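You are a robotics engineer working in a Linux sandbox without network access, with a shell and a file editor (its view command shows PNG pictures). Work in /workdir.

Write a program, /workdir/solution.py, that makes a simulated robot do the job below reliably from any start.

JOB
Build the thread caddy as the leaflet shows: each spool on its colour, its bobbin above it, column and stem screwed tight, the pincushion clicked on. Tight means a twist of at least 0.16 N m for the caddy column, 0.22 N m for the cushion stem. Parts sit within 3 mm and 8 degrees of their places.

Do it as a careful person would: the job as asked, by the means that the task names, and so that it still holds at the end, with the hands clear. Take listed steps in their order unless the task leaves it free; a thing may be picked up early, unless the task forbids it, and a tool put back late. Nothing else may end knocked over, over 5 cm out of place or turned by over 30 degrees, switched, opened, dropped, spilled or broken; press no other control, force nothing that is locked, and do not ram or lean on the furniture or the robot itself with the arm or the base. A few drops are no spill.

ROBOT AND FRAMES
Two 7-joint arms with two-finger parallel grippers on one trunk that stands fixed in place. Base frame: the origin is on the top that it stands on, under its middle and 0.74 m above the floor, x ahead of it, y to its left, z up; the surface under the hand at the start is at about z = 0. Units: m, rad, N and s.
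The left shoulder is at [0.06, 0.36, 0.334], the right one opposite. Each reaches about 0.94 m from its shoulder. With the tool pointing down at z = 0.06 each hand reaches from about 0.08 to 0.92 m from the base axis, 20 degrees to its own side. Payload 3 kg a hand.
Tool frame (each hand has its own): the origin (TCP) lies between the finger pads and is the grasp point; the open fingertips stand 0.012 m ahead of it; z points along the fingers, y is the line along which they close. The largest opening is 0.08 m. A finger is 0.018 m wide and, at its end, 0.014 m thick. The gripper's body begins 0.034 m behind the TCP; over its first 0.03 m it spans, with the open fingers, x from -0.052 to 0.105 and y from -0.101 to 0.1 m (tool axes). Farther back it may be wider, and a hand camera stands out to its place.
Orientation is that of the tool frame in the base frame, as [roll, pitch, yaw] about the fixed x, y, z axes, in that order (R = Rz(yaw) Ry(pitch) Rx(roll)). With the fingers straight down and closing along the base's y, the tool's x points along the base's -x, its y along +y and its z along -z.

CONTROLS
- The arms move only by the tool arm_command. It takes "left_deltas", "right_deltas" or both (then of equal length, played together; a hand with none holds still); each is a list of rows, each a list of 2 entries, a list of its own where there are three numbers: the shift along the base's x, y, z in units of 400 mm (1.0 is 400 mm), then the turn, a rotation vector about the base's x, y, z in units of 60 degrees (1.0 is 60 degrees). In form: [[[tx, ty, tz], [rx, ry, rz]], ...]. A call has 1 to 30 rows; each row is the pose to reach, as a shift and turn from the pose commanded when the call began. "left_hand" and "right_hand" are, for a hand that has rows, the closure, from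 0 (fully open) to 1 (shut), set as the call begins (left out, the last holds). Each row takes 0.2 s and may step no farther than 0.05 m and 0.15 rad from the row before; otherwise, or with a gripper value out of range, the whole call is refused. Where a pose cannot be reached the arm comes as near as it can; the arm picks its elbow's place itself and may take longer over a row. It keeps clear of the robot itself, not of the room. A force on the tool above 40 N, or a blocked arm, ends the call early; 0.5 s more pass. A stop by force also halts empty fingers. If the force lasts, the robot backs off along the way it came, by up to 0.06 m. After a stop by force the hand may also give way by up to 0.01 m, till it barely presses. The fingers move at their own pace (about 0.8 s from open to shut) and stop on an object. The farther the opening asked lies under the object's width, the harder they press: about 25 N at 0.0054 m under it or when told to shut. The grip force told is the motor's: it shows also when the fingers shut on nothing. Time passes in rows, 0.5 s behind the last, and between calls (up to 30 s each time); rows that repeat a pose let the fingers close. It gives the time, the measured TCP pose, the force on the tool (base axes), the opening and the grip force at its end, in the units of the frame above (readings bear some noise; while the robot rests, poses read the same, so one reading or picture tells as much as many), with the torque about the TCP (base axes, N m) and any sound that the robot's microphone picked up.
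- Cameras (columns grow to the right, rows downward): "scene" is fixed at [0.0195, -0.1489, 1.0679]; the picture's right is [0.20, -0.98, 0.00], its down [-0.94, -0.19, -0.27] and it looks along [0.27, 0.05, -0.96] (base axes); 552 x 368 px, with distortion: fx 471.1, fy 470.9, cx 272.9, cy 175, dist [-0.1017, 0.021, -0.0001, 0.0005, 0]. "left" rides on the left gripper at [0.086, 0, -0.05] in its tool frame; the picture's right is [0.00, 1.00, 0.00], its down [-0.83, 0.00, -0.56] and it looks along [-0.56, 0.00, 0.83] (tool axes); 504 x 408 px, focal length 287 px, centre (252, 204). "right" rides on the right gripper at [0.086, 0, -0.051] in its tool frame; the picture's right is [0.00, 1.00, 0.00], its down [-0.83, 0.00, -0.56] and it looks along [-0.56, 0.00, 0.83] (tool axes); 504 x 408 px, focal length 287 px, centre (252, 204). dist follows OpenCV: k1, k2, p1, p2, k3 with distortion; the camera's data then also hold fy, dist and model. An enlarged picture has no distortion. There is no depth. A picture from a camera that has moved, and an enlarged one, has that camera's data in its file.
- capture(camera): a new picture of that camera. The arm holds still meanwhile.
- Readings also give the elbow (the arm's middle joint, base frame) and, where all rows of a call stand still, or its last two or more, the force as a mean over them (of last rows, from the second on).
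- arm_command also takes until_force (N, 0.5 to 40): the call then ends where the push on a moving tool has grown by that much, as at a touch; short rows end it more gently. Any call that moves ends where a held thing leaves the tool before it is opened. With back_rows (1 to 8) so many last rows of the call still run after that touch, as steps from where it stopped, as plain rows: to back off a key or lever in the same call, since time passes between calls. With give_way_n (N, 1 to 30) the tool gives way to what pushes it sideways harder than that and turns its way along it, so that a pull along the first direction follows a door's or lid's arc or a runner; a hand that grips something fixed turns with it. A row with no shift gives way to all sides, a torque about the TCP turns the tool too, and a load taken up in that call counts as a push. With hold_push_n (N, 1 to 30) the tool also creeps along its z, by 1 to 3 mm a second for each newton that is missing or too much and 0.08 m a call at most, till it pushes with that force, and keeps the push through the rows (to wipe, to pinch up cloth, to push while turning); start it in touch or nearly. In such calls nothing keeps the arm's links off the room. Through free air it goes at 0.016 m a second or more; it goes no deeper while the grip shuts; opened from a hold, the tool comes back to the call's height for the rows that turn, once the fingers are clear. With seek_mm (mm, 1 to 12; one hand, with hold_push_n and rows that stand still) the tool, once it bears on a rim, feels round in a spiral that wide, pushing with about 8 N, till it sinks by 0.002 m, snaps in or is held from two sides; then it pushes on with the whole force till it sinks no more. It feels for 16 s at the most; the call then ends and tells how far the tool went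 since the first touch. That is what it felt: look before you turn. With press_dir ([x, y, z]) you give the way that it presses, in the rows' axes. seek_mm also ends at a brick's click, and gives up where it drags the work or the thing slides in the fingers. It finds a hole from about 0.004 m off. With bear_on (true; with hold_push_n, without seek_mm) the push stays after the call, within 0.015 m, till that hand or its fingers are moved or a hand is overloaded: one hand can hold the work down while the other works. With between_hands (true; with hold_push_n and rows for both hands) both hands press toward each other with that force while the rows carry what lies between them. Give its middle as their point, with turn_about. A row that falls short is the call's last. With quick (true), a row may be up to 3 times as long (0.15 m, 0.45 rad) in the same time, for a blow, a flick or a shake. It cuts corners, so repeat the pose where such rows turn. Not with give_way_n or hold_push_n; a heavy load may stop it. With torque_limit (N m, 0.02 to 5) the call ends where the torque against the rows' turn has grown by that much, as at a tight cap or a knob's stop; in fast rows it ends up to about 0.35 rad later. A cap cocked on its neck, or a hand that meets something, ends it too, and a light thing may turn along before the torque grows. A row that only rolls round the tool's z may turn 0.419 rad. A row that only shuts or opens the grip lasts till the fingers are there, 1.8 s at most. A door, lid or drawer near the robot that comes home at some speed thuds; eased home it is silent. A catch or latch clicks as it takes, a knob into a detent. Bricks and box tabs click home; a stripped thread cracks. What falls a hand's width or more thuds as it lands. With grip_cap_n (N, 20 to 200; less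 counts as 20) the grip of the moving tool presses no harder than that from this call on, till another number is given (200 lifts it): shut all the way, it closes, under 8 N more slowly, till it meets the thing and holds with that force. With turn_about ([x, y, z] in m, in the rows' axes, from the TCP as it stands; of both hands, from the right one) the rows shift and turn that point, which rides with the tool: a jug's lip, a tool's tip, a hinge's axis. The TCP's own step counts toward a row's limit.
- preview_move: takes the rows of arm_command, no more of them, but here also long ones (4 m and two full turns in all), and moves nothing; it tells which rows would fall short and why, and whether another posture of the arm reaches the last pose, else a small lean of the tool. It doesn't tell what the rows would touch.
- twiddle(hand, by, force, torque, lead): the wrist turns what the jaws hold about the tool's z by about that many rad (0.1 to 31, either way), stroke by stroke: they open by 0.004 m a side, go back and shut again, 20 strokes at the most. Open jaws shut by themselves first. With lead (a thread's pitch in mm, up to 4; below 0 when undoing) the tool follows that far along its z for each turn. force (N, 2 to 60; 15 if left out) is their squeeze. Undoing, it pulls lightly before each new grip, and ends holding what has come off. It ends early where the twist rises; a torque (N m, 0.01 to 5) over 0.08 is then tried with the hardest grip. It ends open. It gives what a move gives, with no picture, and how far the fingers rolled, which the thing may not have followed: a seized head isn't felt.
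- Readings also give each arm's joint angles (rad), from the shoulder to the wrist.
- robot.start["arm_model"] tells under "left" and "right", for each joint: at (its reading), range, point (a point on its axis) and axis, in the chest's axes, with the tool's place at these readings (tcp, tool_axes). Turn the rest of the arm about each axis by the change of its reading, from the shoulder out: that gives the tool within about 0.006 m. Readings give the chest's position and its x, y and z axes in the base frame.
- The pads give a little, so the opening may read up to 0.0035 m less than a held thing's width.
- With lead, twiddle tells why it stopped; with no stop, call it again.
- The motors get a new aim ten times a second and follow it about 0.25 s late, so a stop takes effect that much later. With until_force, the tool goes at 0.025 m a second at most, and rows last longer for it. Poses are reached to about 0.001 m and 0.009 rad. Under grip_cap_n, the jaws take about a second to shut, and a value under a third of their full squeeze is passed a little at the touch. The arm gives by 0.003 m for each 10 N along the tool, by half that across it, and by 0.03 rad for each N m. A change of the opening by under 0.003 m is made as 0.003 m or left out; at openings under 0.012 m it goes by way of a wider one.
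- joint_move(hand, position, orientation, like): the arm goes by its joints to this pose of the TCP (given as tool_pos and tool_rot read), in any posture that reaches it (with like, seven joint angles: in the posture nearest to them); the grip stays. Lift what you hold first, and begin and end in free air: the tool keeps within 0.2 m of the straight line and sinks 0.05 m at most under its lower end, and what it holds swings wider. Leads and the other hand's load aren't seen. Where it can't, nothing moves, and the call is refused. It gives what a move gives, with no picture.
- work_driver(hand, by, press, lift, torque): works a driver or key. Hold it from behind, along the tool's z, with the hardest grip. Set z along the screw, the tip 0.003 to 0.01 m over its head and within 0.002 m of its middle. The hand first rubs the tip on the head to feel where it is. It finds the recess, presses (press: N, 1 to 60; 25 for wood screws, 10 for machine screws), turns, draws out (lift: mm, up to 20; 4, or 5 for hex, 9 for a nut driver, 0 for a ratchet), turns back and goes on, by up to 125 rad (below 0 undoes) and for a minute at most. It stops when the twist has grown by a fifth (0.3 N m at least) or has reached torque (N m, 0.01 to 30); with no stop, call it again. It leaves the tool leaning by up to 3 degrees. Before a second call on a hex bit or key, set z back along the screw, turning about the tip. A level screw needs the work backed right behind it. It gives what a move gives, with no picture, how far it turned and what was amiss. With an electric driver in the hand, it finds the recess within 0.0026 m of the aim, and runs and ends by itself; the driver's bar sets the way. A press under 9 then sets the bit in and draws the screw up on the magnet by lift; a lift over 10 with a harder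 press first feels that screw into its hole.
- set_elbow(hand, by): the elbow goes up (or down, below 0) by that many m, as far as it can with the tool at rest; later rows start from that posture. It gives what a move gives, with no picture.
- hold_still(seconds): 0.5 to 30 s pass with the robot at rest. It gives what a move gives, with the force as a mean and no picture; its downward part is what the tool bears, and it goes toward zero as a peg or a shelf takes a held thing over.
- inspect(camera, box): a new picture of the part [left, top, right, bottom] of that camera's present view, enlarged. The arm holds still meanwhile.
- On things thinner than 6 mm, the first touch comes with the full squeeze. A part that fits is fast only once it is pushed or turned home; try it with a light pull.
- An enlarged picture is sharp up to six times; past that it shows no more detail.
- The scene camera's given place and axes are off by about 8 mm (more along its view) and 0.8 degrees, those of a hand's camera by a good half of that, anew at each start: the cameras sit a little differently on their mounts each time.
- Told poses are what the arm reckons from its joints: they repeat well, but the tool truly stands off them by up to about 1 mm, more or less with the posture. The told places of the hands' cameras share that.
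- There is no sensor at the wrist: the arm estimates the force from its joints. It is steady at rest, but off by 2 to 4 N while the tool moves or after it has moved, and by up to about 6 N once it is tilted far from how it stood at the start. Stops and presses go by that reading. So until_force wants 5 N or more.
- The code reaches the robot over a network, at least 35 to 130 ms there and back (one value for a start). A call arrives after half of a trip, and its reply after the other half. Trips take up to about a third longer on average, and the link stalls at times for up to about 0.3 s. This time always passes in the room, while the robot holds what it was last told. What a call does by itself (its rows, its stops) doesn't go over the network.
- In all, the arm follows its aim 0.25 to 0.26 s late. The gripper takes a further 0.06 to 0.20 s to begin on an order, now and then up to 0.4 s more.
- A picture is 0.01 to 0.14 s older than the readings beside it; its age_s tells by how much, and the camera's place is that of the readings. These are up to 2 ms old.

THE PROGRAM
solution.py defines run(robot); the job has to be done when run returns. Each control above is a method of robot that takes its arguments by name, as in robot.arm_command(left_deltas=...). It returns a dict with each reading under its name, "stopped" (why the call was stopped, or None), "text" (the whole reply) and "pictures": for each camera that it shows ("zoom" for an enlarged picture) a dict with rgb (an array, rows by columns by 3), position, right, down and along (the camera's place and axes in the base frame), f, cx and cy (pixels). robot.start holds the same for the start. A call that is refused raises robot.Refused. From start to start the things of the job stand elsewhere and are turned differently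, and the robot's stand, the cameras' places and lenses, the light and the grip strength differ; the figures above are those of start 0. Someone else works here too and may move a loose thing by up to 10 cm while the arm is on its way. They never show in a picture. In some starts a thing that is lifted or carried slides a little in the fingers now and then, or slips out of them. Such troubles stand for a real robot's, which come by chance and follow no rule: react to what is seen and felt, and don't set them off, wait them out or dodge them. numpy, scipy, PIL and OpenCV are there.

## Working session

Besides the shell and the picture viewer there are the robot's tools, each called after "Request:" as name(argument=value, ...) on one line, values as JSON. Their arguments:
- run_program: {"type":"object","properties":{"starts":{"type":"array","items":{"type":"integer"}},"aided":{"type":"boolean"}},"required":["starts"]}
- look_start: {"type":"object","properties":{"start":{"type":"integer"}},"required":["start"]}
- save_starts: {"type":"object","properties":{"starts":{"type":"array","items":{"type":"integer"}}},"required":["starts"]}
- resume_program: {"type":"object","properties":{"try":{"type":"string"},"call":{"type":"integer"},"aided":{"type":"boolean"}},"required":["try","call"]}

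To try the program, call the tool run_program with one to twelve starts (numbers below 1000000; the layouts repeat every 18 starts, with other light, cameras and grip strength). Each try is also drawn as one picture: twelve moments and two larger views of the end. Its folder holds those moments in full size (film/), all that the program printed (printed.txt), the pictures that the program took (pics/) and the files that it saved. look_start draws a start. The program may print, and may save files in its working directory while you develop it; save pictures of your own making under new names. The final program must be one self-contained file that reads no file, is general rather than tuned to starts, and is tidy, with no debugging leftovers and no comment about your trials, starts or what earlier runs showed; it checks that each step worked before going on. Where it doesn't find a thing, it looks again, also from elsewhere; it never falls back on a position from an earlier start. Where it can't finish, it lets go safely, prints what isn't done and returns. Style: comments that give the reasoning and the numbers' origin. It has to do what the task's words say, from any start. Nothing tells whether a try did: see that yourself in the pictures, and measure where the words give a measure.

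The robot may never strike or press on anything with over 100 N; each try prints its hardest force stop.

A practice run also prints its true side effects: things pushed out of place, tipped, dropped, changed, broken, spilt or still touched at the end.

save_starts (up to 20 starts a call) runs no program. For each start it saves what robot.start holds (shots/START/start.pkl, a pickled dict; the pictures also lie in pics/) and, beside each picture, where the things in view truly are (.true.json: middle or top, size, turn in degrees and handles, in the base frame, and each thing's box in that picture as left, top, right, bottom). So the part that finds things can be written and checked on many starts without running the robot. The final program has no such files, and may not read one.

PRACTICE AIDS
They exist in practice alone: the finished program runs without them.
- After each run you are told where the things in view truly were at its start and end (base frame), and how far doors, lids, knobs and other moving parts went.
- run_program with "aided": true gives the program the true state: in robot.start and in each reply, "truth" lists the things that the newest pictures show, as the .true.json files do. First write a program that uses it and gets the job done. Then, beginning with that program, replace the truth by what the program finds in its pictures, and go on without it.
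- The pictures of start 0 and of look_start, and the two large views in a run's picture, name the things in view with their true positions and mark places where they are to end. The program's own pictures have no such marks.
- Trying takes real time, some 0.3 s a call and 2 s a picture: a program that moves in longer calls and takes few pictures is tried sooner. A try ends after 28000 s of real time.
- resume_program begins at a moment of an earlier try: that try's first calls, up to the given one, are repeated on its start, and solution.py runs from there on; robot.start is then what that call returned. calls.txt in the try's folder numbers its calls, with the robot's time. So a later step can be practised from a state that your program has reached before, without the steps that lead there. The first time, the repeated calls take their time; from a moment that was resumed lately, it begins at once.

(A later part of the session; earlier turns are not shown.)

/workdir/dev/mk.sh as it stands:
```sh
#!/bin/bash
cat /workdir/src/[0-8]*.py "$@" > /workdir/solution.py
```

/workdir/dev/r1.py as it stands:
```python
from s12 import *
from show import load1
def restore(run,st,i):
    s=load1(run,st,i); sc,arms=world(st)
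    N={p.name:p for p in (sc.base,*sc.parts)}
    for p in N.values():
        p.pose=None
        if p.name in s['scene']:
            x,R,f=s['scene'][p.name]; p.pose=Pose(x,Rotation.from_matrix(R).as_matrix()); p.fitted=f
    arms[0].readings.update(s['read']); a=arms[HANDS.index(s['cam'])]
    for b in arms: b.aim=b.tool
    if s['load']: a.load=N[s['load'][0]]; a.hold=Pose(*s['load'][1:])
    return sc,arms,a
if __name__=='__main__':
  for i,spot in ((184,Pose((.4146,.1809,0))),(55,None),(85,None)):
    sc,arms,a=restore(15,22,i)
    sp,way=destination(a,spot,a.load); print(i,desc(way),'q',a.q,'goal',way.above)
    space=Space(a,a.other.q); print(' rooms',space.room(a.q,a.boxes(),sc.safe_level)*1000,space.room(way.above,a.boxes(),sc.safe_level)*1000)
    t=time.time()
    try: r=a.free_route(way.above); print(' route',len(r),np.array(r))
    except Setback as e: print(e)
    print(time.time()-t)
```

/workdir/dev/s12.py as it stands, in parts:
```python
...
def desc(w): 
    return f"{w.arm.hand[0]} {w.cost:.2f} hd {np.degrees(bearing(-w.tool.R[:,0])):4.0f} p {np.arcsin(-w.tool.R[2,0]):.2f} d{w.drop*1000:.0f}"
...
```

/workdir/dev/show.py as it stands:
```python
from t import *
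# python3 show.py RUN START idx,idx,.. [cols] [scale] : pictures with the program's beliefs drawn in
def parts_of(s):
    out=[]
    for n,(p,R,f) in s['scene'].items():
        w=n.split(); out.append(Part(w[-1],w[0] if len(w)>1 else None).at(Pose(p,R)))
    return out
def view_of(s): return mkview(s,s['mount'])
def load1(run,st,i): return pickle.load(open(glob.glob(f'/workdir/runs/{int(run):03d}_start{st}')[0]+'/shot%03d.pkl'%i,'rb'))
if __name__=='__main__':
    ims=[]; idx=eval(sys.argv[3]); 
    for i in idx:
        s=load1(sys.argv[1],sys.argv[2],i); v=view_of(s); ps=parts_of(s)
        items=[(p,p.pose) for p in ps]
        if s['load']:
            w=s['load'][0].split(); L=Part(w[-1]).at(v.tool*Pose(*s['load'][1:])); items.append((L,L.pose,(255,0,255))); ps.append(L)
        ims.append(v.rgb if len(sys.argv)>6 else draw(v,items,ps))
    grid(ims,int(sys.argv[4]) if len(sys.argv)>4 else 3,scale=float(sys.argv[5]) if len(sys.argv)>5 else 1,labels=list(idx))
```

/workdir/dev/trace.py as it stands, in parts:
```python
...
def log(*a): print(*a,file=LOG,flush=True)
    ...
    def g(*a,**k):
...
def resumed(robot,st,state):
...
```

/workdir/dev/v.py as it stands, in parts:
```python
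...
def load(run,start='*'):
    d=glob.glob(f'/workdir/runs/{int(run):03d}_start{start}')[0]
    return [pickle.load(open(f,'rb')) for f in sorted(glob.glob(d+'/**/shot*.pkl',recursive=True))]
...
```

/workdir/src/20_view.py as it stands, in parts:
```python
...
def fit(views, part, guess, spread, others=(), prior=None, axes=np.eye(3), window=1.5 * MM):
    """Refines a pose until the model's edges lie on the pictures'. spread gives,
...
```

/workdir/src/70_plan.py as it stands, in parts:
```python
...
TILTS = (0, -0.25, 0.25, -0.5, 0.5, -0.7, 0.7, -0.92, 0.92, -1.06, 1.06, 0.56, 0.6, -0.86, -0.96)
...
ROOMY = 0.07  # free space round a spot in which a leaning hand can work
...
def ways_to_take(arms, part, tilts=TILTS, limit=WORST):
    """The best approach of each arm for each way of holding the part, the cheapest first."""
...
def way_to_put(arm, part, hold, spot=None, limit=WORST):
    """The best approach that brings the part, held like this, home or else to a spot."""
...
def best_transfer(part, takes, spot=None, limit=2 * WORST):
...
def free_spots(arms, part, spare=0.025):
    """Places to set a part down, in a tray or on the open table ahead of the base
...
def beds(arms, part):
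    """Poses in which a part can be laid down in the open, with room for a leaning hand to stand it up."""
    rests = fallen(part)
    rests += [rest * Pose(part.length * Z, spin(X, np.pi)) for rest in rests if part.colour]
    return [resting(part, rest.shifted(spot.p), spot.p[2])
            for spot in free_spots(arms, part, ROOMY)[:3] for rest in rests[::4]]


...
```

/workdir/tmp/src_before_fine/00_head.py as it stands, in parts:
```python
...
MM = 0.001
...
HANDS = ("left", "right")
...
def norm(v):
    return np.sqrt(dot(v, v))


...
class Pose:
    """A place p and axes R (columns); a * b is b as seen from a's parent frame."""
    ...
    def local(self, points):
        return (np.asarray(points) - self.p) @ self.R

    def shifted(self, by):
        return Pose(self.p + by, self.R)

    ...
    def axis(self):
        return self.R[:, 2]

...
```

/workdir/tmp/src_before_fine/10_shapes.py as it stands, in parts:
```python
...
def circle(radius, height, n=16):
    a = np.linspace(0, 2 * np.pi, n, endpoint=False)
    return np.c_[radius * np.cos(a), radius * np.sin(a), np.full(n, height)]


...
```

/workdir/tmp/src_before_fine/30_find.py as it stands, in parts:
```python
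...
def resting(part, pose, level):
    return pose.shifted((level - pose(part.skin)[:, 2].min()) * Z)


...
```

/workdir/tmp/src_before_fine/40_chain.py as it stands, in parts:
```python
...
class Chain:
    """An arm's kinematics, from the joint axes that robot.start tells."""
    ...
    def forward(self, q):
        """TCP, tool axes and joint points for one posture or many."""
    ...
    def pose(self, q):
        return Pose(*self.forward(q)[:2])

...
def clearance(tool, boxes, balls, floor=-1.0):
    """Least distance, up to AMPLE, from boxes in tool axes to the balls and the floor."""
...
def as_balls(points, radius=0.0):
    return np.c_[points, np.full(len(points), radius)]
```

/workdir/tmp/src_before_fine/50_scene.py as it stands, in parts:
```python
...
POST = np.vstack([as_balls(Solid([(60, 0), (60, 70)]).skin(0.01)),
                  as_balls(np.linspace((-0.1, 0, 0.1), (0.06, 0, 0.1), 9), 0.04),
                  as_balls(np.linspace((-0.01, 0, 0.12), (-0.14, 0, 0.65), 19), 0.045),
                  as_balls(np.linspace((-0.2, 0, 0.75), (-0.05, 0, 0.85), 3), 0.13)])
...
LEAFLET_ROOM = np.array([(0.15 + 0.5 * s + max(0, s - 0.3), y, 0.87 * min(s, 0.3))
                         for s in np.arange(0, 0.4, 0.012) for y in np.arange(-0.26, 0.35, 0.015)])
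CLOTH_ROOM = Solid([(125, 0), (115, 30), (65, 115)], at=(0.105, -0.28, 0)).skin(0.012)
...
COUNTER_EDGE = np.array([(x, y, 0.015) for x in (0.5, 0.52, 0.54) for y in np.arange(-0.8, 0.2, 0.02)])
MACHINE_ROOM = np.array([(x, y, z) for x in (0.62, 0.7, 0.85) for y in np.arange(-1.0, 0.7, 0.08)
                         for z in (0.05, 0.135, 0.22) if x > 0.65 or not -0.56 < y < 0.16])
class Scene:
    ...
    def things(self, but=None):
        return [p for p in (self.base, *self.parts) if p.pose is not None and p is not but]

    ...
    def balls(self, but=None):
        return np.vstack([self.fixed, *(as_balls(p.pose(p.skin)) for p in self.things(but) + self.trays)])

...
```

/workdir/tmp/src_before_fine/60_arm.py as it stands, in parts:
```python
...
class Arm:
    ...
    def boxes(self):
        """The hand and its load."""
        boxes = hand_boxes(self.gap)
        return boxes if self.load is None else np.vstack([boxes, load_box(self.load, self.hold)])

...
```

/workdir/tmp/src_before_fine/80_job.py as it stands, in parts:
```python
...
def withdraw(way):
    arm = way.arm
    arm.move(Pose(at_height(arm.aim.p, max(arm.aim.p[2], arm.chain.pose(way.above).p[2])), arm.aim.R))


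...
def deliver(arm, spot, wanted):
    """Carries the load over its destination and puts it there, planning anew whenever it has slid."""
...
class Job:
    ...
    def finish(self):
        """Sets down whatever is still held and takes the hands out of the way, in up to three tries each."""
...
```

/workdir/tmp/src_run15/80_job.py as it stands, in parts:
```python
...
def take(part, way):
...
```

```bash
cd /workdir/dev; cat > x30.py <<'E'

ONLY=[False]
_grips=grips
def grips(part,tilt):
    return [g for g in _grips(part,tilt) if not ONLY[0] or not part.pose.lies or abs(g[1][0][1].axis[1])>.7 or norm(part.pose(part.middle)-ONLY[0]())>1e-9]
_grip=grip
def grip(part,way):
    _grip(part,way); ONLY[0]=False
_plan0=plan
def plan(arms,part):
    if ONLY[0]: m=part.pose(part.middle); ONLY[0]=lambda: m
    return _plan0(arms,part)
def run(robot):
    job=resumed(robot,59%18,'/workdir/runs/029_start59/state.pkl'); sc=job.scene
    sc.fixed=np.vstack([POST,as_balls(sc.base.pose(COUNTER_EDGE),.015),as_balls(sc.base.pose(MACHINE_ROOM),.15),as_balls(sc.trays[0].pose(LEAFLET_ROOM),3*MM),as_balls(sc.trays[1].pose(CLOTH_ROOM),3*MM)])
    s=pickle.load(open('/workdir/runs/029_start59/shot176.pkl','rb'))
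    for p in (sc.base,*sc.parts): x,R,p.fitted=s['scene'][p.name]; p.pose=Pose(x,R)
    for part in sc.parts:
        if part.fitted: continue
        if part.colour and not part.pose.lies:
          try:
            log('#### staging',part.name)
            if part.kind=='spool':
                T=best_transfer(part,ways_to_take(job.arms,part,TILTS[:3]),free_spots(job.arms,part,ROOMY)[1])
                grip(part,T.take); withdraw(T.take); deliver(T.take.arm,T.spot,part)
            takes=ways_to_take(job.arms,part,TILTS[3:])
            T=next(filter(None,(best_transfer(part,takes,b.shifted(h*Z)) for h in (.004,.008,.014) for b in beds(job.arms,part)[:9])),None)
            if T:
                grip(part,T.take); withdraw(T.take); deliver(T.take.arm,T.spot,part)
                part.pose=resting(part,part.pose,0); ONLY[0]=True
            else: log('no staging')
          except Setback as e: print('staging',e); job.troubled=True
        if not job.fit(part): break
    job.finish(); print([p.name for p in sc.parts if not p.fitted])
E
./mk.sh trace.py x30.py
```

```text
(no output)
```

Request:
resume_program(try="029_start59", call=741)

```text
start 59: the program ran to its end; ended at 1824 s after 318 calls; force stops 1, the hardest at 53 N; side effects: none; picture: runs/032_start59/film.png
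truly, at the start (base frame, m): caddy tier middle [0.389, -0.233, 0.043], turned -104.0 degrees; silk spool middle [0.297, -0.203, 0.029], turned 137.0 degrees; silk bobbin middle [0.28, 0.316, 0.01], turned -92.0 degrees; silk spool middle [0.453, 0.259, 0.029], turned -92.0 degrees; silk bobbin middle [0.32, -0.09, 0.01], turned -151.0 degrees; silk spool middle [0.384, 0.415, 0.029], turned -92.0 degrees; silk spool middle [0.378, 0.259, 0.029], turned -92.0 degrees; silk bobbin middle [0.279, -0.08, 0.01], turned -104.0 degrees; silk spool middle [0.39, -0.108, 0.029], turned -104.0 degrees; silk bobbin middle [0.259, 0.376, 0.01], turned -5.0 degrees; silk spool middle [0.381, 0.337, 0.029], turned -92.0 degrees; silk bobbin middle [0.282, -0.127, 0.01], turned 51.0 degrees; silk spool middle [0.301, 0.4, 0.029], turned 98.0 degrees; silk bobbin middle [0.278, 0.261, 0.01], turned -92.0 degrees; silk spool middle [0.329, 0.272, 0.029], turned 23.0 degrees; silk bobbin middle [0.32, 0.334, 0.01], turned 8.0 degrees
truly, at the end (base frame, m): caddy tier middle [0.311, 0.079, 0.149], turned -91.0 degrees; silk spool middle [0.258, 0.081, 0.047], turned 146.0 degrees; silk bobbin middle [0.258, 0.082, 0.078], turned -63.0 degrees; silk spool middle [0.293, 0.03, 0.047], turned 155.0 degrees; silk spool middle [0.352, 0.047, 0.047], turned 5.0 degrees; silk spool middle [0.355, 0.109, 0.047], turned 136.0 degrees; silk bobbin middle [0.355, 0.109, 0.078], turned -38.0 degrees; silk spool middle [0.297, 0.13, 0.047], turned -166.0 degrees; silk bobbin middle [0.296, 0.13, 0.078], turned 71.0 degrees; silk spool middle [0.266, 0.08, 0.145], turned 101.0 degrees; silk bobbin middle [0.266, 0.08, 0.176], turned -147.0 degrees; silk spool middle [0.333, 0.04, 0.145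], turned 155.0 degrees; silk bobbin middle [0.332, 0.04, 0.176], turned -158.0 degrees; silk spool middle [0.334, 0.118, 0.145], turned -9.0 degrees; silk bobbin middle [0.335, 0.118, 0.176], turned 45.0 degrees; caddy column middle [0.311, 0.079, 0.083], turned 79.0 degrees
staging the left arm was stopped: stopped (left hand): the force on the tool passed its limit at 53 N (the readings are from after the stop); the commanded pose is now the measured one
[]
```

```bash
cd /workdir/dev; python3 sm.py 32; grep -v "^  shot" ../runs/032_start59/log.txt | cut -c1-220 | sed -n '38,330p' | grep -v "joint  ->.*g[0-9]*  $" | grep -v "arm_c  ->.*g[0-9]*  $" | grep -v "FEEL left -\?0\."
```

```text
## 032_start59
purple spool    80s L0.79 H0.79/5 A0.79/1 S0.98 0.6 0.2 0.6     feel 0.3 -0.3 -0.1 1.1 0.8 0.4 0.2 1.6 Fxy 3 Fz 4 N:r 2.43 [:r 0.22   
blue spool      77s L0.63 H0.62/5 A0.79/1 S0.92 -0.3 -0.4 0.3   feel 0.2 -0.1 -0.0 0.6 -0.1 0.1 0.3 1.1 Fxy 4 Fz 4 N:r 1.14 [:l 1.28   
pink bobbin     78s L0.67 H0.78/4 A0.74/1 S0.83 -0.2 0.3 1.4    feel -0.2 -0.1 -0.1 0.6 0.1 -0.3 Fxy 4 Fz 2 N:r 0.95 [:l 2.65   
purple bobbin  104s L0.69 H0.63/5 A0.73/1 S0.79 -0.2 -0.2 0.6   feel -0.0 0.5 0.1 -0.4 -0.1 1.3 Fxy 5 Fz 6 N:l 1.28 [:l 1.22 REF1  
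blue bobbin     39s L0.90 H0.88/3 A0.78/1 S0.93 0.2 0.2 0.5     feel -0.5 0.2 -0.3 0.2 Fxy 4 Fz 2 N:r 1.01   
cushion         50s L0.81 H0.87/3 A0.69/1 S  -                  feel 0.8 0.1 1.0 Fxy 9 Fz 22 N:l 0.34  snap 
  c34 t1427 r arm_c {'until_force': 7} -> [334.8  37.1 145.1] gap 28.3 F[-0.5  0.9  0.3] g34  stopped in row 12 (right hand): the force on the tool changed by as much as was asked; the commanded pose now lies on the row'
  c35 t1428 r arm_c {'until_force': 7} -> [334.9  37.  145.1] gap 28.3 F[-1.1  0.6  2.8] g34  
  FEEL left 1.1
  c36 t1428 r arm_c {'right_hand': 0.5125} -> [334.4  37.8 143.9] gap 39.2 F[-0.1  0.9 -0.1] g0  
  SEAT 0.98 [0.64 0.23 0.57] [332.1 40.0 119.6 | ax 0.0 0.0 | yaw -1.3]
#### staging blue spool
  c41 t1434 r arm_c {'right_hand': 0.5125} -> [334.3  37.1 267.6] gap 39.2 F[ 1.1  0.  -1.3] g0  
  LOCATE 0.79 blue spool [380.2 336.8 4.4 | ax 0.0 0.0 | yaw -3.9]
  c46 t1443 r arm_c {'until_force': 7} -> [380.1 336.9  80.2] gap 39.2 F[-1.7  2.5  0.5] g0  
  LOCATE 0.84 blue spool [380.5 336.9 4.7 | ax 0.0 0.0 | yaw -3.9]
  c49 t1446 r arm_c {'until_force': 7} -> [380.9 337.5  50.1] gap 39.2 F[-0.3  0.3  1.1] g0  
  c50 t1447 r arm_c {'right_hand': 1.0} -> [380.8 337.5  50.1] gap 28.3 F[-0.2  0.3  1.5] g33  
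  HOLD 0.87 [-0.47 0.12 45.00 | sw -0.3 side -0.1]
  DEST [596.4 -23.0 0.0 | ax 0.0 0.0 | yaw 0.0] r 0.22 hd   84 p 0.00 d0
  HOLD 0.87 [-0.22 0.82 44.89 | sw -0.1 side -0.4]
  c59 t1459 r arm_c {'until_force': 7} -> [597.2 -23.6  57.1] gap 28.3 F[-0.7  0.6 -0.6] g33  
  c60 t1460 r arm_c {'until_force': 7} -> [597.3 -23.4  46. ] gap 28.3 F[-1.8  0.7  4.1] g33  
  FEEL left 1.6
  c61 t1462 r arm_c {'right_hand': 0.5125} -> [597.  -23.4  44.5] gap 39.2 F[-1.1  0.6  1.1] g0  
no staging
====  blue spool
  wall 204 cpu 12
trace error plan AttributeError("'function' object has no attribute 'dt'")
  c63 t1467 r arm_c {'right_hand': 0.5125} -> [597.2 -23.7 119.8] gap 39.2 F[-0.6  1.  -0.2] g0  
  LOCATE 0.81 blue spool [596.9 -23.3 0.4 | ax 0.0 0.0 | yaw -130.0]
  c68 t1475 r arm_c {'until_force': 7} -> [596.8 -23.2  75.6] gap 39.2 F[-1.1  1.5  0.6] g0  
  LOCATE 0.74 blue spool [597.1 -23.4 0.6 | ax 0.0 0.0 | yaw -130.0]
  c71 t1478 r arm_c {'until_force': 7} -> [597.  -23.4  45.5] gap 39.2 F[0.7 2.3 1.5] g0  
  c72 t1479 r arm_c {'right_hand': 1.0} -> [596.9 -23.4  45.7] gap 27.7 F[0.6 2.1 1.9] g33  
  HOLD 0.80 [-10.96 0.18 43.65 | sw 14.4 side 0.0]
  DEST None r 1.14 hd  179 p -0.25 d0
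  c75 t1483 r joint  -> [471.4 -44.1 233.3] gap 27.7 F[-0.6  1.2 -1.1] g33 dq 0.15 
  HOLD 0.82 [-11.19 0.35 43.64 | sw 14.5 side -0.1]
  LOOKOUT [-17.32  10.     0.  ]
  HOLD 0.82 [-10.82 0.33 43.44 | sw 14.5 side -0.1]
  ANCHOR 0.79 [310.3 79.5 110.4 | ax 0.0 0.0 | yaw -1.3]
  c86 t1494 r arm_c {'until_force': 7} -> [265.1  80.8 225.1] gap 27.7 F[-1.6  1.6  0.9] g33  
  c87 t1497 r arm_c {'until_force': 7} -> [264.8  80.6 165.7] gap 27.7 F[-2.6  1.3  1.9] g33  
  c88 t1498 r arm_c {'right_hand': 0.5125} -> [264.8  80.5 165.6] gap 38.6 F[-2.4  1.4  1.5] g0  
  LOOKOUT [-34.64  20.     0.  ]
  SEAT 0.92 [-0.29 -0.38  0.29] [265.4 80.5 120.4 | ax 0.0 0.0 | yaw -1.3]
#### staging pink bobbin
  c95 t1515 l arm_c {'left_hand': 0.61875} -> [246.7 791.5 712.2] gap 30.5 F[ 1.7 -0.2  1.3] g0  
  LOCATE 0.75 pink bobbin [320.4 333.8 4.3 | ax -0.0 0.0 | yaw 5.1]
  c101 t1524 l arm_c {'until_force': 7} -> [326.3 330.2  40.9] gap 30.5 F[3.1 0.7 0.9] g0  
  LOCATE 0.63 pink bobbin [320.3 333.8 4.4 | ax -0.0 0.0 | yaw 5.1]
  c104 t1526 l arm_c {'until_force': 7} -> [326.4 330.4  22.5] gap 30.5 F[ 1.6 -0.4  0.8] g0  
  c105 t1528 l arm_c {'left_hand': 1.0} -> [326.3 330.5  22.5] gap 19.0 F[ 1.6 -0.3  0.9] g33  
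  HOLD 0.62 [5.03 -0.27 18.30 | sw -33.9 side -0.1]
  DEST [461.3 -17.1 0.0 | ax 0.0 0.0 | yaw 0.0] l 1.28 hd  145 p 0.59 d0
  HOLD 0.70 [5.06 0.03 17.93 | sw -33.7 side -0.1]
  c114 t1540 l arm_c {'until_force': 7} -> [466.  -19.7  30. ] gap 19.0 F[3.3 1.1 0.7] g33  
  c115 t1542 l arm_c {'until_force': 7} -> [466.3 -20.7  18.3] gap 19.0 F[3.  1.5 4.2] g33  
  FEEL left 1.1
  c116 t1543 l arm_c {'left_hand': 0.61875} -> [466.3 -20.7  17.5] gap 30.2 F[2.2 2.1 2.3] g0  
====  pink bobbin
  wall 384 cpu 26
trace error plan AttributeError("'function' object has no attribute 'dt'")
  c122 t1554 r arm_c {'right_hand': 0.61875} -> [ 247.2 -790.8  713.1] gap 30.8 F[-1.   1.1 -0.6] g0  
  LOCATE 0.89 pink bobbin [459.9 -15.5 0.8 | ax -0.0 0.0 | yaw 0.0]
  c127 t1561 r arm_c {'until_force': 7} -> [460.  -15.8  37.3] gap 30.8 F[-1.2  1.5  0.1] g0  
  LOCATE 0.87 pink bobbin [460.0 -15.8 1.0 | ax -0.0 0.0 | yaw 0.0]
  c130 t1563 r arm_c {'until_force': 7} -> [460.4 -15.6  17.7] gap 30.8 F[-2.2  0.2 -0.2] g0  
  c131 t1564 r arm_c {'right_hand': 1.0} -> [460.3 -15.6  17.7] gap 19.3 F[-2.2  0.3  0. ] g33  
  HOLD 0.82 [-3.74 0.12 16.31 | sw 14.0 side -0.2]
  DEST None r 0.95 hd   59 p -0.24 d0
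  HOLD 0.79 [-4.04 0.15 16.43 | sw 14.6 side -0.2]
  LOOKOUT [-10.    17.32   0.  ]
  HOLD 0.78 [-4.09 0.31 16.56 | sw 14.6 side -0.2]
  ANCHOR 0.74 [310.4 79.8 110.2 | ax 0.0 0.0 | yaw -1.4]
  c146 t1578 r arm_c {'until_force': 7} -> [334.  118.1 197.2] gap 19.3 F[-1.6  0.9  1.6] g33  
  c147 t1580 r arm_c {'until_force': 7} -> [334.2 118.5 187.9] gap 19.3 F[-0.6  2.2  0.9] g33  stopped in row 3 (right hand): the force on the tool changed by as much as was asked; the commanded pose now lies on the row'
  c148 t1581 r arm_c {'until_force': 7} -> [334.2 118.6 187.9] gap 19.3 F[-0.5  2.3  0.8] g33  
  c149 t1582 r arm_c {'right_hand': 0.61875} -> [334.6 118.8 186.7] gap 30.2 F[-0.9  2.   0.4] g0  
  LOOKOUT [ 0. 20. 25.]
  SEAT 0.83 [-0.22  0.31  1.43] [333.8 118.2 170.2 | ax 0.0 0.0 | yaw -1.4]
#### staging purple bobbin
  c155 t1597 r joint  -> [ 551.4 -524.2  645.3] gap 30.2 F[-0.7  1.7 -1.1] g0 dq 0.36 
  c158 t1601 l arm_c {'left_hand': 0.61875} -> [246.6 790.4 712. ] gap 30.2 F[2.2 2.6 0.9] g0  
  LOCATE 0.88 purple bobbin [278.4 260.6 4.2 | ax 0.0 -0.0 | yaw 2.4]
  c164 t1611 l arm_c {'until_force': 7} -> [284.4 260.3  41. ] gap 30.2 F[1.7 0.5 1.7] g0  
  LOCATE 0.67 purple bobbin [278.6 260.3 4.4 | ax 0.0 -0.0 | yaw 2.4]
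  c168 t1614 l arm_c {'until_force': 7} -> [285.4 260.7  22. ] gap 30.2 F[ 2.3 -0.3  0.7] g0  
  c169 t1615 l arm_c {'left_hand': 1.0} -> [285.4 260.6  22. ] gap 19.3 F[ 2.3 -0.3  0.7] g33  
  HOLD 0.78 [4.12 -0.04 18.95 | sw -33.9 side -0.0]
  DEST [556.7 -18.8 14.3 | ax -53.8 -19.6 | yaw 20.0] l 2.65 hd -160 p -0.98 d0
  c175 t1624 l joint  -> [541.9 -27.5 119.1] gap 19.0 F[1.5 1.1 0.1] g33  stopped (left hand): the force on the tool passed its limit at 53 N (the readings are from after the stop); the commanded pose is now the measured
     TEXT the left forearm leant on something, up to 19 N
====  purple bobbin
  wall 571 cpu 39
  RECOVER
  c176 t1626 l hold_ {'seconds': 1.0} -> [541.3 -27.2 119.3] gap 19.0 F[1.3 1.7 0.3] g33  
     TEXT the left forearm leant on something, up to 7 N
     TEXT the left forearm leant on something, up to 6 N
     base [310.7 79.3 0.2 | ax 0.0 0.0 | yaw -2.5]
     tier [310.7 79.3 110.2 | ax 0.0 0.0 | yaw -1.2]
     blue bobbin [281.7 -127.0 4.0 | ax 0.0 0.0 | yaw -3.0]
     cushion [458.9 343.7 4.0 | ax 0.0 0.0 | yaw 0.7]
  MISSING []
  HOLD 0.76 [6.00 0.12 20.36 | sw -33.4 side 0.0]
  DEST None l 1.28 hd  126 p 0.58 d0
  REFUSED 209 joint_move joint_move was refused: it found no way there; nothing moved
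  HOLD 0.66 [5.75 -0.21 20.01 | sw -33.5 side 0.0]
  LOOKOUT [20.  0.  0.]
  HOLD 0.65 [6.14 0.22 19.95 | sw -33.4 side 0.1]
  ANCHOR 0.73 [310.9 79.1 110.2 | ax 0.0 0.0 | yaw -1.3]
  c222 t1696 l arm_c {'until_force': 7} -> [336.3  34.9 200.2] gap 18.8 F[3.  1.2 1.2] g33  
  c223 t1697 l arm_c {'until_force': 7} -> [336.2  34.8 190.7] gap 18.8 F[2.4 1.4 2.5] g32  
  c224 t1698 l arm_c {'left_hand': 0.61875} -> [336.2  34.8 190.6] gap 30.8 F[2.2 1.5 1.6] g0  
  LOOKOUT [-20.   0.  25.]
  SEAT 0.79 [-0.24 -0.19  0.6 ] [332.6 39.7 170.2 | ax 0.0 0.0 | yaw -1.3]
#### staging blue bobbin
  c229 t1709 l arm_c {'left_hand': 0.61875} -> [316.7  35.5 255.2] gap 30.8 F[3.4 0.8 1.5] g0  
  LOCATE 0.86 blue bobbin [282.3 -127.4 4.4 | ax 0.0 0.0 | yaw -3.0]
  c233 t1714 l arm_c {'until_force': 7} -> [ 287.5 -131.8   41.2] gap 30.8 F[2.1 1.3 2. ] g0  
  LOCATE 0.69 blue bobbin [282.3 -127.6 4.7 | ax 0.0 0.0 | yaw -3.0]
  c236 t1716 l arm_c {'until_force': 7} -> [ 287.3 -131.7   22.3] gap 30.8 F[2.4 0.3 1. ] g0  
  c237 t1717 l arm_c {'left_hand': 1.0} -> [ 287.4 -131.7   22.3] gap 19.3 F[2.4 0.3 0.9] g33  
  HOLD 0.63 [5.44 0.10 17.08 | sw -31.6 side -0.1]
  DEST [461.9 -17.5 0.0 | ax 0.0 0.0 | yaw 0.0] l 1.22 hd  143 p 0.55 d0
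  HOLD 0.63 [5.14 0.20 17.53 | sw -31.9 side -0.1]
  c243 t1725 l arm_c {'until_force': 7} -> [466.2 -20.5  29.5] gap 19.3 F[2.6 0.8 2.5] g34  
  c244 t1727 l arm_c {'until_force': 7} -> [466.5 -20.9  18.4] gap 19.3 F[1.4 0.4 6.5] g33  
  FEEL left 1.3
  c245 t1728 l arm_c {'left_hand': 0.61875} -> [466.6 -20.9  18.3] gap 30.5 F[ 1.5 -0.1  2.1] g0  
====  blue bobbin
  wall 839 cpu 53
trace error plan AttributeError("'function' object has no attribute 'dt'")
  c251 t1738 r arm_c {'right_hand': 0.61875} -> [ 247.3 -790.3  712.3] gap 30.2 F[-0.4  1.4  0.5] g0  
  LOCATE 0.91 blue bobbin [461.0 -16.0 0.6 | ax 0.0 0.0 | yaw 0.0]
  c256 t1745 r arm_c {'until_force': 7} -> [461.3 -15.2  36.8] gap 30.2 F[-1.7  0.8  1.3] g0  
  LOCATE 0.90 blue bobbin [461.0 -16.2 0.6 | ax 0.0 0.0 | yaw 0.0]
  c259 t1748 r arm_c {'until_force': 7} -> [460.6 -16.3  17.6] gap 30.2 F[-1.6  0.4  0.8] g0  
  c260 t1749 r arm_c {'right_hand': 1.0} -> [460.6 -16.3  17.6] gap 19.6 F[-1.6  0.6  1. ] g33  
  HOLD 0.90 [-4.49 0.50 16.32 | sw 13.9 side -0.1]
  DEST None r 1.01 hd  179 p -0.24 d0
  HOLD 0.88 [-4.69 0.67 16.56 | sw 14.2 side -0.1]
  LOOKOUT [-10.    17.32   0.  ]
  HOLD 0.89 [-4.75 0.31 16.44 | sw 14.1 side -0.1]
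  ANCHOR 0.78 [310.7 79.5 110.3 | ax 0.0 0.0 | yaw -1.1]
  c274 t1766 r arm_c {'until_force': 7} -> [266.7  80.  197.1] gap 19.6 F[-0.7  1.2 -0.3] g33  
  c275 t1767 r arm_c {'until_force': 7} -> [266.5  80.7 187.6] gap 19.6 F[-2.2  2.6  2.5] g32  
  c276 t1768 r arm_c {'right_hand': 0.61875} -> [266.4  80.7 187.5] gap 30.5 F[-2.3  2.5  1.7] g0  
  LOOKOUT [-34.64  20.     0.  ]
  SEAT 0.93 [0.23 0.21 0.45] [265.7 80.4 170.3 | ax 0.0 0.0 | yaw -1.1]
====  cushion
  wall 914 cpu 58
```

```bash
cd /workdir/dev; grep -n "c17[0-9] \|c18[0-2] " -A1 ../runs/032_start59/log.txt | cut -c1-260; ls ../runs/032_start59 | head -80 | tr '\n' ' '; ls ../runs/032_start59/film; cat trace.py; grep -n "^91[2-9]\|^ *91[2-9]" ../runs/032_start59/calls.txt | cut -c1-400; head -5 ../runs/032_start59/calls.txt | cut -c1-300
```

```text
232:  c170 t1617 l arm_c  -> [285.4 260.4 112.1] gap 19.3 F[3.3 2.6 0.1] g33  
233-  shot 31 f 578
--
236:  c172 t1618 l joint  -> [285.3 260.5 192.3] gap 19.3 F[3.6 2.4 0. ] g33  
237:  c173 t1621 l joint  -> [459.9 200.6 174.9] gap 19.0 F[1.8 2.  1.1] g34  
238:  c174 t1623 l joint  -> [540.  -24.9 166.4] gap 19.0 F[-0.2  0.6 -1.1] g33  
239:  c175 t1624 l joint  -> [541.9 -27.5 119.1] gap 19.0 F[1.5 1.1 0.1] g33  stopped (left hand): the force on the tool passed its limit at 53 N (the readings are from after the stop); the commanded pose is now the measured one
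240-     TEXT the left forearm leant on something, up to 19 N
--
244:  c176 t1626 l hold_ {'seconds': 1.0} -> [541.3 -27.2 119.3] gap 19.0 F[1.3 1.7 0.3] g33  
245-     TEXT the left forearm leant on something, up to 7 N
246:  c177 t1627 l joint  -> [541.  -26.7 198.8] gap 19.0 F[ 0.3  0.4 -1.7] g33  
247-     TEXT the left forearm leant on something, up to 6 N
248:  c178 t1629 l joint  -> [601.1 211.  280. ] gap 19.0 F[2.3 0.2 0.5] g33  
249:  c179 t1630 l joint  -> [523.9 390.1 357.9] gap 19.0 F[2.  0.5 1.2] g33  
250:  c180 t1632 l joint  -> [400.2 449.7 440.3] gap 19.0 F[3.2 0.6 2.1] g34  
251:  c181 t1633 l joint  -> [399.9 449.7 360. ] gap 19.0 F[2.9 2.2 3.4] g33  
252-  shot 32 f 287
calls.txt film film.png log.txt pics printed.txt shot000.pkl shot001.pkl shot002.pkl shot003.pkl shot004.pkl shot005.pkl shot006.pkl shot007.pkl shot008.pkl shot009.pkl shot010.pkl shot011.pkl shot012.pkl shot013.pkl shot014.pkl shot015.pkl shot016.pkl shot017.pkl shot018.pkl shot019.pkl shot020.pkl shot021.pkl shot022.pkl shot023.pkl shot024.pkl shot025.pkl shot026.pkl shot027.pkl shot028.pkl shot029.pkl shot030.pkl shot031.pkl shot032.pkl shot033.pkl shot034.pkl shot035.pkl shot036.pkl shot037.pkl shot038.pkl shot039.pkl shot040.pkl shot041.pkl shot042.pkl shot043.pkl shot044.pkl shot045.pkl shot046.pkl shot047.pkl shot048.pkl shot049.pkl shot050.pkl shot051.pkl shot052.pkl shot053.pkl shot054.pkl shot055.pkl shot056.pkl shot057.pkl shot058.pkl shot059.pkl shot060.pkl shot061.pkl solution.py 00_1376s.png
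01_1448s.png
02_1448s.png
03_1525s.png
04_1525s.png
05_1607s.png
06_1607s.png
07_1693s.png
08_1693s.png
09_1783s.png
10_1783s.png
11_1824s.png


# ======== dev tracing
import pickle,time,functools,traceback
np.set_printoptions(precision=2,suppress=True,linewidth=200)
T0=time.time(); LOG=open('log.txt','w'); NSHOT=[0]; NCALL=[0]
def log(*a): print(*a,file=LOG,flush=True)
def P(p): return f"[{p.p[0]*1000:.1f} {p.p[1]*1000:.1f} {p.p[2]*1000:.1f} | ax {np.degrees(p.R[0,2]):.1f} {np.degrees(p.R[1,2]):.1f} | yaw {np.degrees(bearing(p.R[:,0])):.1f}]" if p else 'None'
def H(p): return f"[{p.p[0]*1000:.2f} {p.p[1]*1000:.2f} {p.p[2]*1000:.2f} | sw {np.degrees(np.arctan2(p.R[0,2],-p.R[2,2])):.1f} side {np.degrees(np.arcsin(p.R[1,2])):.1f}]"
_call=Arm.call
def call(self,control,**a):
    NCALL[0]+=1
    try: r=_call(self,control,**a)
    except Exception as e: log('  REFUSED',NCALL[0],control,e); raise
    if control=='preview_move':
        if 'short' in r['text']: log('  PREVIEW',r['text'])
    elif control not in('capture','inspect'):
        o={k:v for k,v in a.items() if not k.endswith('deltas') and k not in('hand','position','orientation','like','press_dir')}
        dq=np.abs(self.q-a['like']).max() if 'like' in a else 0
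        log(f"  c{NCALL[0]} t{r.get('time',0):.0f} {self.hand[0]} {control[:5]} {o or ''} -> {self.tool.p*1000} gap {self.gap*1000:.1f} F{self.read('ft_force')} g{self.read('grasp_force'):.0f}",f'dq {dq:.2f}' if dq>.15 else '',(r['stopped'] or '')[:150])
        rest=' '.join(l for l in r['text'].split('\n') if not l.startswith(('left_','right_','chest','time','left joints','right joints','stopped')) and 'head pan' not in l and 'so far' not in l)
        if rest.strip(): log('     TEXT',rest[:300])
    return r
Arm.call=call
_look=Arm.look
def look(self,points=None):
    v=_look(self,points)
    pic=dict(rgb=v.rgb,f=v.f,cx=v.centre[0]+.5,cy=v.centre[1]+.5,position=v.told.p,right=v.told.R[:,0],down=v.told.R[:,1],along=v.told.R[:,2])
    sc=self.scene
    pic.update(cam=self.hand,tag='full' if points is None else 'zoom',read={k:x for k,x in self.readings.items() if k.startswith(('left_','right_'))},mount=self.mount,truth=self.readings.get('truth'),
       scene={p.name:(p.pose.p,p.pose.R,p.fitted) for p in sc.things()},load=self.load and (self.load.name,self.hold.p,self.hold.R))
    pickle.dump(pic,open('shot%03d.pkl'%NSHOT[0],'wb')); log(f'  shot {NSHOT[0]} f {v.f:.0f}'); v.n=NSHOT[0]; NSHOT[0]+=1
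    return v
Arm.look=look
def dump_state(job,name='state.pkl'):
    sc=job.scene
    pickle.dump(dict(mounts=[a.mount for a in job.arms],parts={p.name:(p.pose.p,p.pose.R,p.fitted) for p in sc.things()},trays=[(t.pose.p,t.pose.R) for t in sc.trays],fixed=sc.fixed),open(name,'wb'))
def part_named(job,n): return next(p for p in job.scene.parts if p.name==n)
def wrapped(f,name,after,before=None):
    def g(*a,**k):
        if before: before(*a,**k)
        t=time.process_time()
        try: r=f(*a,**k)
        except Setback as e:
            if not getattr(e,'seen',0): log('  SETBACK in',name,':',e,f'(last agreement {LAST[0]:.2f})'); e.seen=1
            raise
        g.dt=time.process_time()-t
        try: after and after(r,*a,**k)
        except Exception as e: log('trace error',name,repr(e))
        return r
    return g
def traced(cls,name,after=None,before=None):
    if cls is None: globals()[name]=wrapped(globals()[name],name,after,before)
    else: setattr(cls,name,wrapped(getattr(cls,name),name,after,before))
def desc(w): 
    return f"{w.arm.hand[0]} {w.cost:.2f} hd {np.degrees(bearing(-w.tool.R[:,0])):4.0f} p {np.arcsin(-w.tool.R[2,0]):.2f} d{w.drop*1000:.0f}"
LAST=[0]
_agreement=agreement
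def agreement(*a,**k): LAST[0]=_agreement(*a,**k); return LAST[0]
traced(None,'locate',lambda r,arm,part,reach: log(f'  LOCATE {LAST[0]:.2f}',part.name,P(part.pose)))
traced(None,'measure_hold',lambda r,arm: log(f'  HOLD {LAST[0]:.2f}',H(arm.hold)))
traced(None,'measure_anchor',lambda r,arm,part: log(f'  ANCHOR {LAST[0]:.2f}',P(part.anchor.pose)))
MEAS=[None]
traced(None,'measure',lambda r,*a,**k: MEAS.__setitem__(0,r))
traced(None,'check_seat',lambda r,arm,part: log(f'  SEAT {LAST[0]:.2f}',(MEAS[0].p-part.home.p)*1000,P(part.pose)))
traced(None,'plan',lambda r,arms,part: log('  PLAN',part.name,r and (r.part.name,desc(r.take),desc(r.put),P(r.spot)),f'{plan.dt:.1f}s'))
traced(None,'destination',lambda r,*a: log('  DEST',P(r[0]),desc(r[1])))
traced(None,'lookout',lambda r,arm,start,*a: norm(r.p-start.p)>0 and log('  LOOKOUT',(r.p-start.p)*1000))
traced(Arm,'feel',lambda r,*a: log(f'  FEEL left {r*1000:.1f}'))
traced(Job,'fit',None,lambda job,part: (log('==== ',part.name),log(f'  wall {time.time()-T0:.0f} cpu {time.process_time():.0f}')))
traced(Job,'advance')
traced(None,'recognise',lambda r,v,part,h,o: log('  RECOGNISE',part.kind,h(part.middle)*1000,f'lean {np.degrees(h.lean):.0f} ->',r and (r(part.middle)*1000,f'lean {np.degrees(r.lean):.0f} brg {np.degrees(bearing(r.axis)):.0f}','%.2f'%agreement(v,part,r,o)),f'last {LAST[0]:.2f} {recognise.dt:.1f}s'))
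traced(None,'look_at_pin',lambda r,arm,part: r is None and log(f'  NOT ON PIN {LAST[0]:.2f}'))
def _stock(r,job,*a):
    for p in job.scene.things():
        if not p.fitted or p.keyed: log('    ',p.name,P(p.pose))
    log('  MISSING',[p.name for p in job.missing])
traced(Job,'survey',lambda r,job: (dump_state(job),log('MOUNTS',[a.mount*1000 for a in job.arms]),_stock(r,job)))
traced(Job,'recover',_stock,lambda job,w: log('  RECOVER'))


class Proxy:
    def __init__(s,robot,start): s._r=robot; s.start=start
    def __getattr__(s,k): return getattr(s._r,k)
def resumed(robot,st,state):
    job=Job(Proxy(robot,pickle.load(open(f'/workdir/shots/{st}/start.pkl','rb'))))
    job.arms[0].readings.update(robot.start); D=pickle.load(open(state,'rb')); sc=job.scene
    for a,m in zip(job.arms,D['mounts']): a.mount=m; a.aim=a.tool
    for p in (sc.base,*sc.parts):
        if p.name in D['parts']: x,R,p.fitted=D['parts'][p.name]; p.pose=Pose(x,R)
    sc.trays=[Part('tray').at(Pose(*x)) for x in D['trays']]; sc.fixed=D['fixed']; sc.table=sc.base.pose
    return job
912:912 1616.7 s inspect
913:913 1618.4 s joint_move
914:914 1620.6 s joint_move
915:915 1622.8 s joint_move
916:916 1624.0 s joint_move
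917:917 1625.7 s hold_still
918:918 1626.9 s joint_move
919:919 1628.7 s joint_move
1 2.5 s joint_move
2 4.2 s joint_move
3 6.6 s joint_move
4 8.3 s joint_move
5 8.5 s capture
```

```bash
cd /workdir/dev; cat > g14.py <<'E'
from r1 import *
sc,arms,a=restore(32,59,31); sc.table=Pose(*pickle.load(open('../runs/029_start59/state.pkl','rb'))['parts']['base'][:2])
sc.fixed=np.vstack([POST,as_balls(sc.table(COUNTER_EDGE),.015),as_balls(sc.table(MACHINE_ROOM),.15),as_balls(sc.trays[0].pose(LEAFLET_ROOM),3*MM),as_balls(sc.trays[1].pose(CLOTH_ROOM),3*MM)])
B=[b.shifted(.004*Z) for b in beds(arms,a.load)[:9]]
for b in B:
    w=way_to_put(a,a.load,a.hold,b,12)
    if w: print(b.p*1000,desc(w),w.above,a.chain.pose(w.above).p*1000); W=w if abs(w.cost-2.65)<.3 else globals().get('W')
q=W.above; links=a.chain.balls(q); print('q',q); print(links*1000)
for p in sc.things():
    P=as_balls(p.pose(p.skin)); d=(cdist(links[:,:3],P[:,:3])-links[:,3:]); i,j=np.unravel_index(d.argmin(),d.shape)
    if d.min()<.06: print(p.name,'link',i,'%.0f'%(d.min()*1000),P[j]*1000,'tool',a.chain.pose(q).local(P[j,:3])*1000,'hand',clearance(a.chain.pose(q),a.boxes(),P)*1000)
print(a.chain.forward(q)[2]*1000)
E
OMP_NUM_THREADS=1 timeout 500 python3 g14.py; cat s12.py | head -30
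```

```text
[556.75 -18.75  14.25] l 2.61 hd -160 p -0.97 d0 [ 1.29  0.65 -0.49  2.04 -1.34  0.65 -0.68] [540.06 -24.52  86.07]
q [ 1.29  0.65 -0.49  2.04 -1.34  0.65 -0.68]
[[ -9.05 339.93 333.9   58.  ]
 [ 60.1  360.   333.9   58.  ]
 [129.25 380.07 333.9   58.  ]
 [ 73.46 313.96 396.7   60.  ]
 [ 86.82 267.92 459.51  60.  ]
 [100.18 221.88 522.31  60.  ]
 [113.53 175.84 585.11  60.  ]
 [126.16  97.83 525.24  58.  ]
 [207.88 164.41 556.67  58.  ]
 [167.02 131.12 540.96  53.  ]
 [213.06  98.48 500.76  53.  ]
 [259.11  65.84 460.56  53.  ]
 [305.15  33.2  420.36  53.  ]
 [351.2    0.57 380.16  53.  ]
 [397.24 -32.07 339.96  53.  ]
 [443.28 -64.71 299.76  53.  ]
 [281.74  56.81 399.96  50.  ]
 [319.98  32.04 352.97  50.  ]
 [358.23   7.26 305.97  50.  ]
 [396.47 -17.51 258.97  50.  ]
 [379.4  -83.04 202.74  48.  ]
 [420.92 -67.92 172.57  48.  ]
 [462.44 -52.81 142.41  48.  ]]
[[ 60.1  360.   333.9 ]
 [ 60.1  360.   333.9 ]
 [113.53 175.84 585.11]
 [167.02 131.12 540.96]
 [396.47 -17.51 258.97]
 [396.47 -17.51 258.97]
 [462.44 -52.81 142.41]]
from s5 import *
import os
class FakeRobot:
    def __init__(s,st): s.start=pickle.load(open(f'/workdir/shots/{st%18}/start.pkl','rb'))
def world(st):
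    rb=FakeRobot(st); rd=dict(rb.start)
    sc=Scene(rb.start); arms=[Arm(rb,h,rd,sc) for h in HANDS]; arms[0].other,arms[1].other=arms[1],arms[0]
    for h in HANDS: rd[h+'_joint angles']=PARKED
    st_files=sorted(glob.glob(f'/workdir/runs/*_start{st}/state.pkl'))
    if st_files and not os.path.exists(f'../tmp/scene{st}.pkl'):
        D=pickle.load(open(st_files[-1],'rb')); d=([D['parts'][p.name][:2] if p.name in D['parts'] else None for p in (sc.base,*sc.parts)],D['trays'])
    else:
      try: d=pickle.load(open(f'../tmp/scene{st}.pkl','rb'))
      except FileNotFoundError:
        S,V,B,out=prep(st); sc.base.pose=B.pose; sc.find_surroundings(V); sc.find_parts(V)
        d=([(p.pose.p,p.pose.R) if p.pose else None for p in (sc.base,*sc.parts)],[(t.pose.p,t.pose.R) for t in sc.trays],sc.fixed); pickle.dump(d,open(f'../tmp/scene{st}.pkl','wb'))
    for p,x in zip((sc.base,*sc.parts),d[0]): p.pose=x and Pose(*x)
    sc.trays=[Part('tray').at(Pose(*x)) for x in d[1]]
    if len(sc.trays)==2: sc.fixed=np.vstack([POST,as_balls(sc.base.pose(COUNTER_EDGE),.015),as_balls(sc.base.pose(MACHINE_ROOM),.15),as_balls(sc.trays[0].pose(LEAFLET_ROOM),3*MM),as_balls(sc.trays[1].pose(CLOTH_ROOM),3*MM)])
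    sc.table=sc.base.pose
    return sc,arms
def desc(w): 
    return f"{w.arm.hand[0]} {w.cost:.2f} hd {np.degrees(bearing(-w.tool.R[:,0])):4.0f} p {np.arcsin(-w.tool.R[2,0]):.2f} d{w.drop*1000:.0f}"
if __name__=='__main__':
  for st in map(int,sys.argv[1:]):
    sc,arms=world(st); print('START',st,sc.base.pose.p,len(sc.trays),len(sc.balls())); t0=time.time()
    for part in sc.parts:
        t=time.time(); line=f'{part.name:14}'; hard=False
        if part.pose is not None:
            line+=f'{part.pose.p[:2]}'
```

View /workdir/runs/032_start59/film.png

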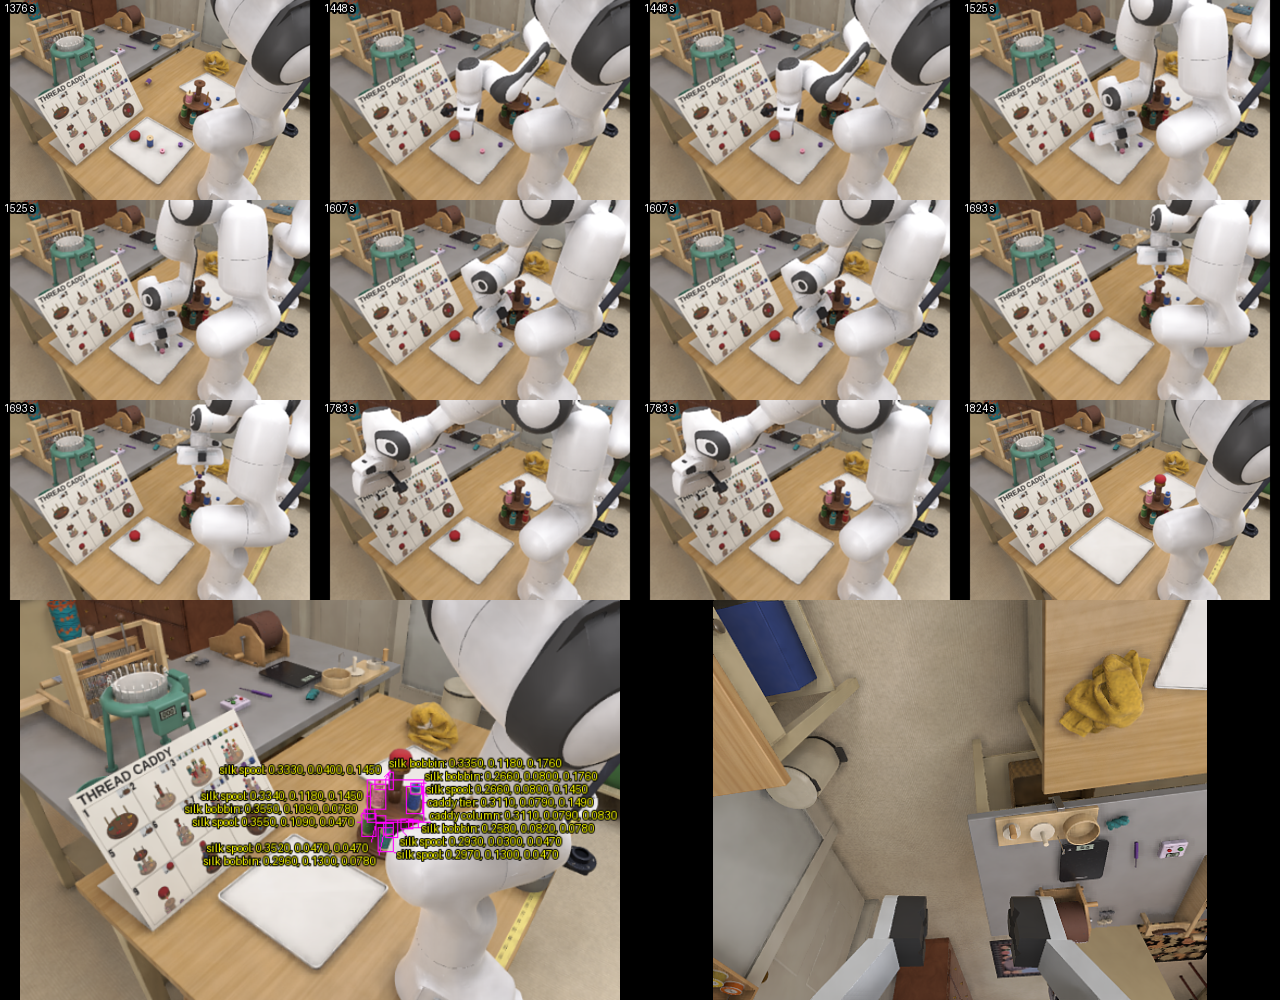

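```bash
cd /workdir/dev; cat > g15.py <<'E'
from r1 import *
ims=[]
for st in (0,5,7,11):
    s=pickle.load(open(f'../shots/{st}/start.pkl','rb')); pic=s['pictures']['scene']
    im=cv2.resize(pic['rgb'],None,fx=1.7,fy=1.7,interpolation=cv2.INTER_CUBIC)
    R=np.c_[pic['right'],pic['down'],pic['along']]
    for h in HANDS:
        c=Chain(s,h); B=c.balls(np.array(s[h+'_joint angles']))
        if st==0: print(h,c.axes,c.at)
        for b in B[7:]:
            q=(b[:3]-pic['position'])@R; u=q[:2]/q[2]; r2=u@u; u=u*(1-.1*r2+.02*r2*r2)
            cv2.circle(im,tuple(((u*pic['f']+[pic['cx'],pic['cy']])*1.7).astype(int)),int(1.7*b[3]/q[2]*pic['f']),(255,0,255),1,cv2.LINE_AA)
    ims.append(im)
cv2.imwrite('../tmp/a.png',np.vstack([np.hstack(ims[:2]),np.hstack(ims[2:])])[...,::-1])
E
OMP_NUM_THREADS=1 timeout 500 python3 g15.py
```

```text
left [[ 0.    0.   -1.  ]
 [ 0.55  0.83  0.  ]
 [-0.34  0.22 -0.91]
 [ 0.55  0.84  0.  ]
 [-0.76  0.49  0.43]
 [ 0.54  0.84  0.  ]
 [-0.   -0.    1.  ]] [ 0.58  0.42 -0.01  1.6   0.    1.13  0.57]
right [[ 0.    0.    1.  ]
 [ 0.31  0.95  0.  ]
 [-0.47  0.16  0.87]
 [ 0.32  0.95  0.01]
 [ 0.86 -0.29 -0.41]
 [ 0.32  0.95 -0.  ]
 [ 0.   -0.   -1.  ]] [-0.32 -0.52 -0.01  2.51 -0.01  1.15 -0.33]
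```

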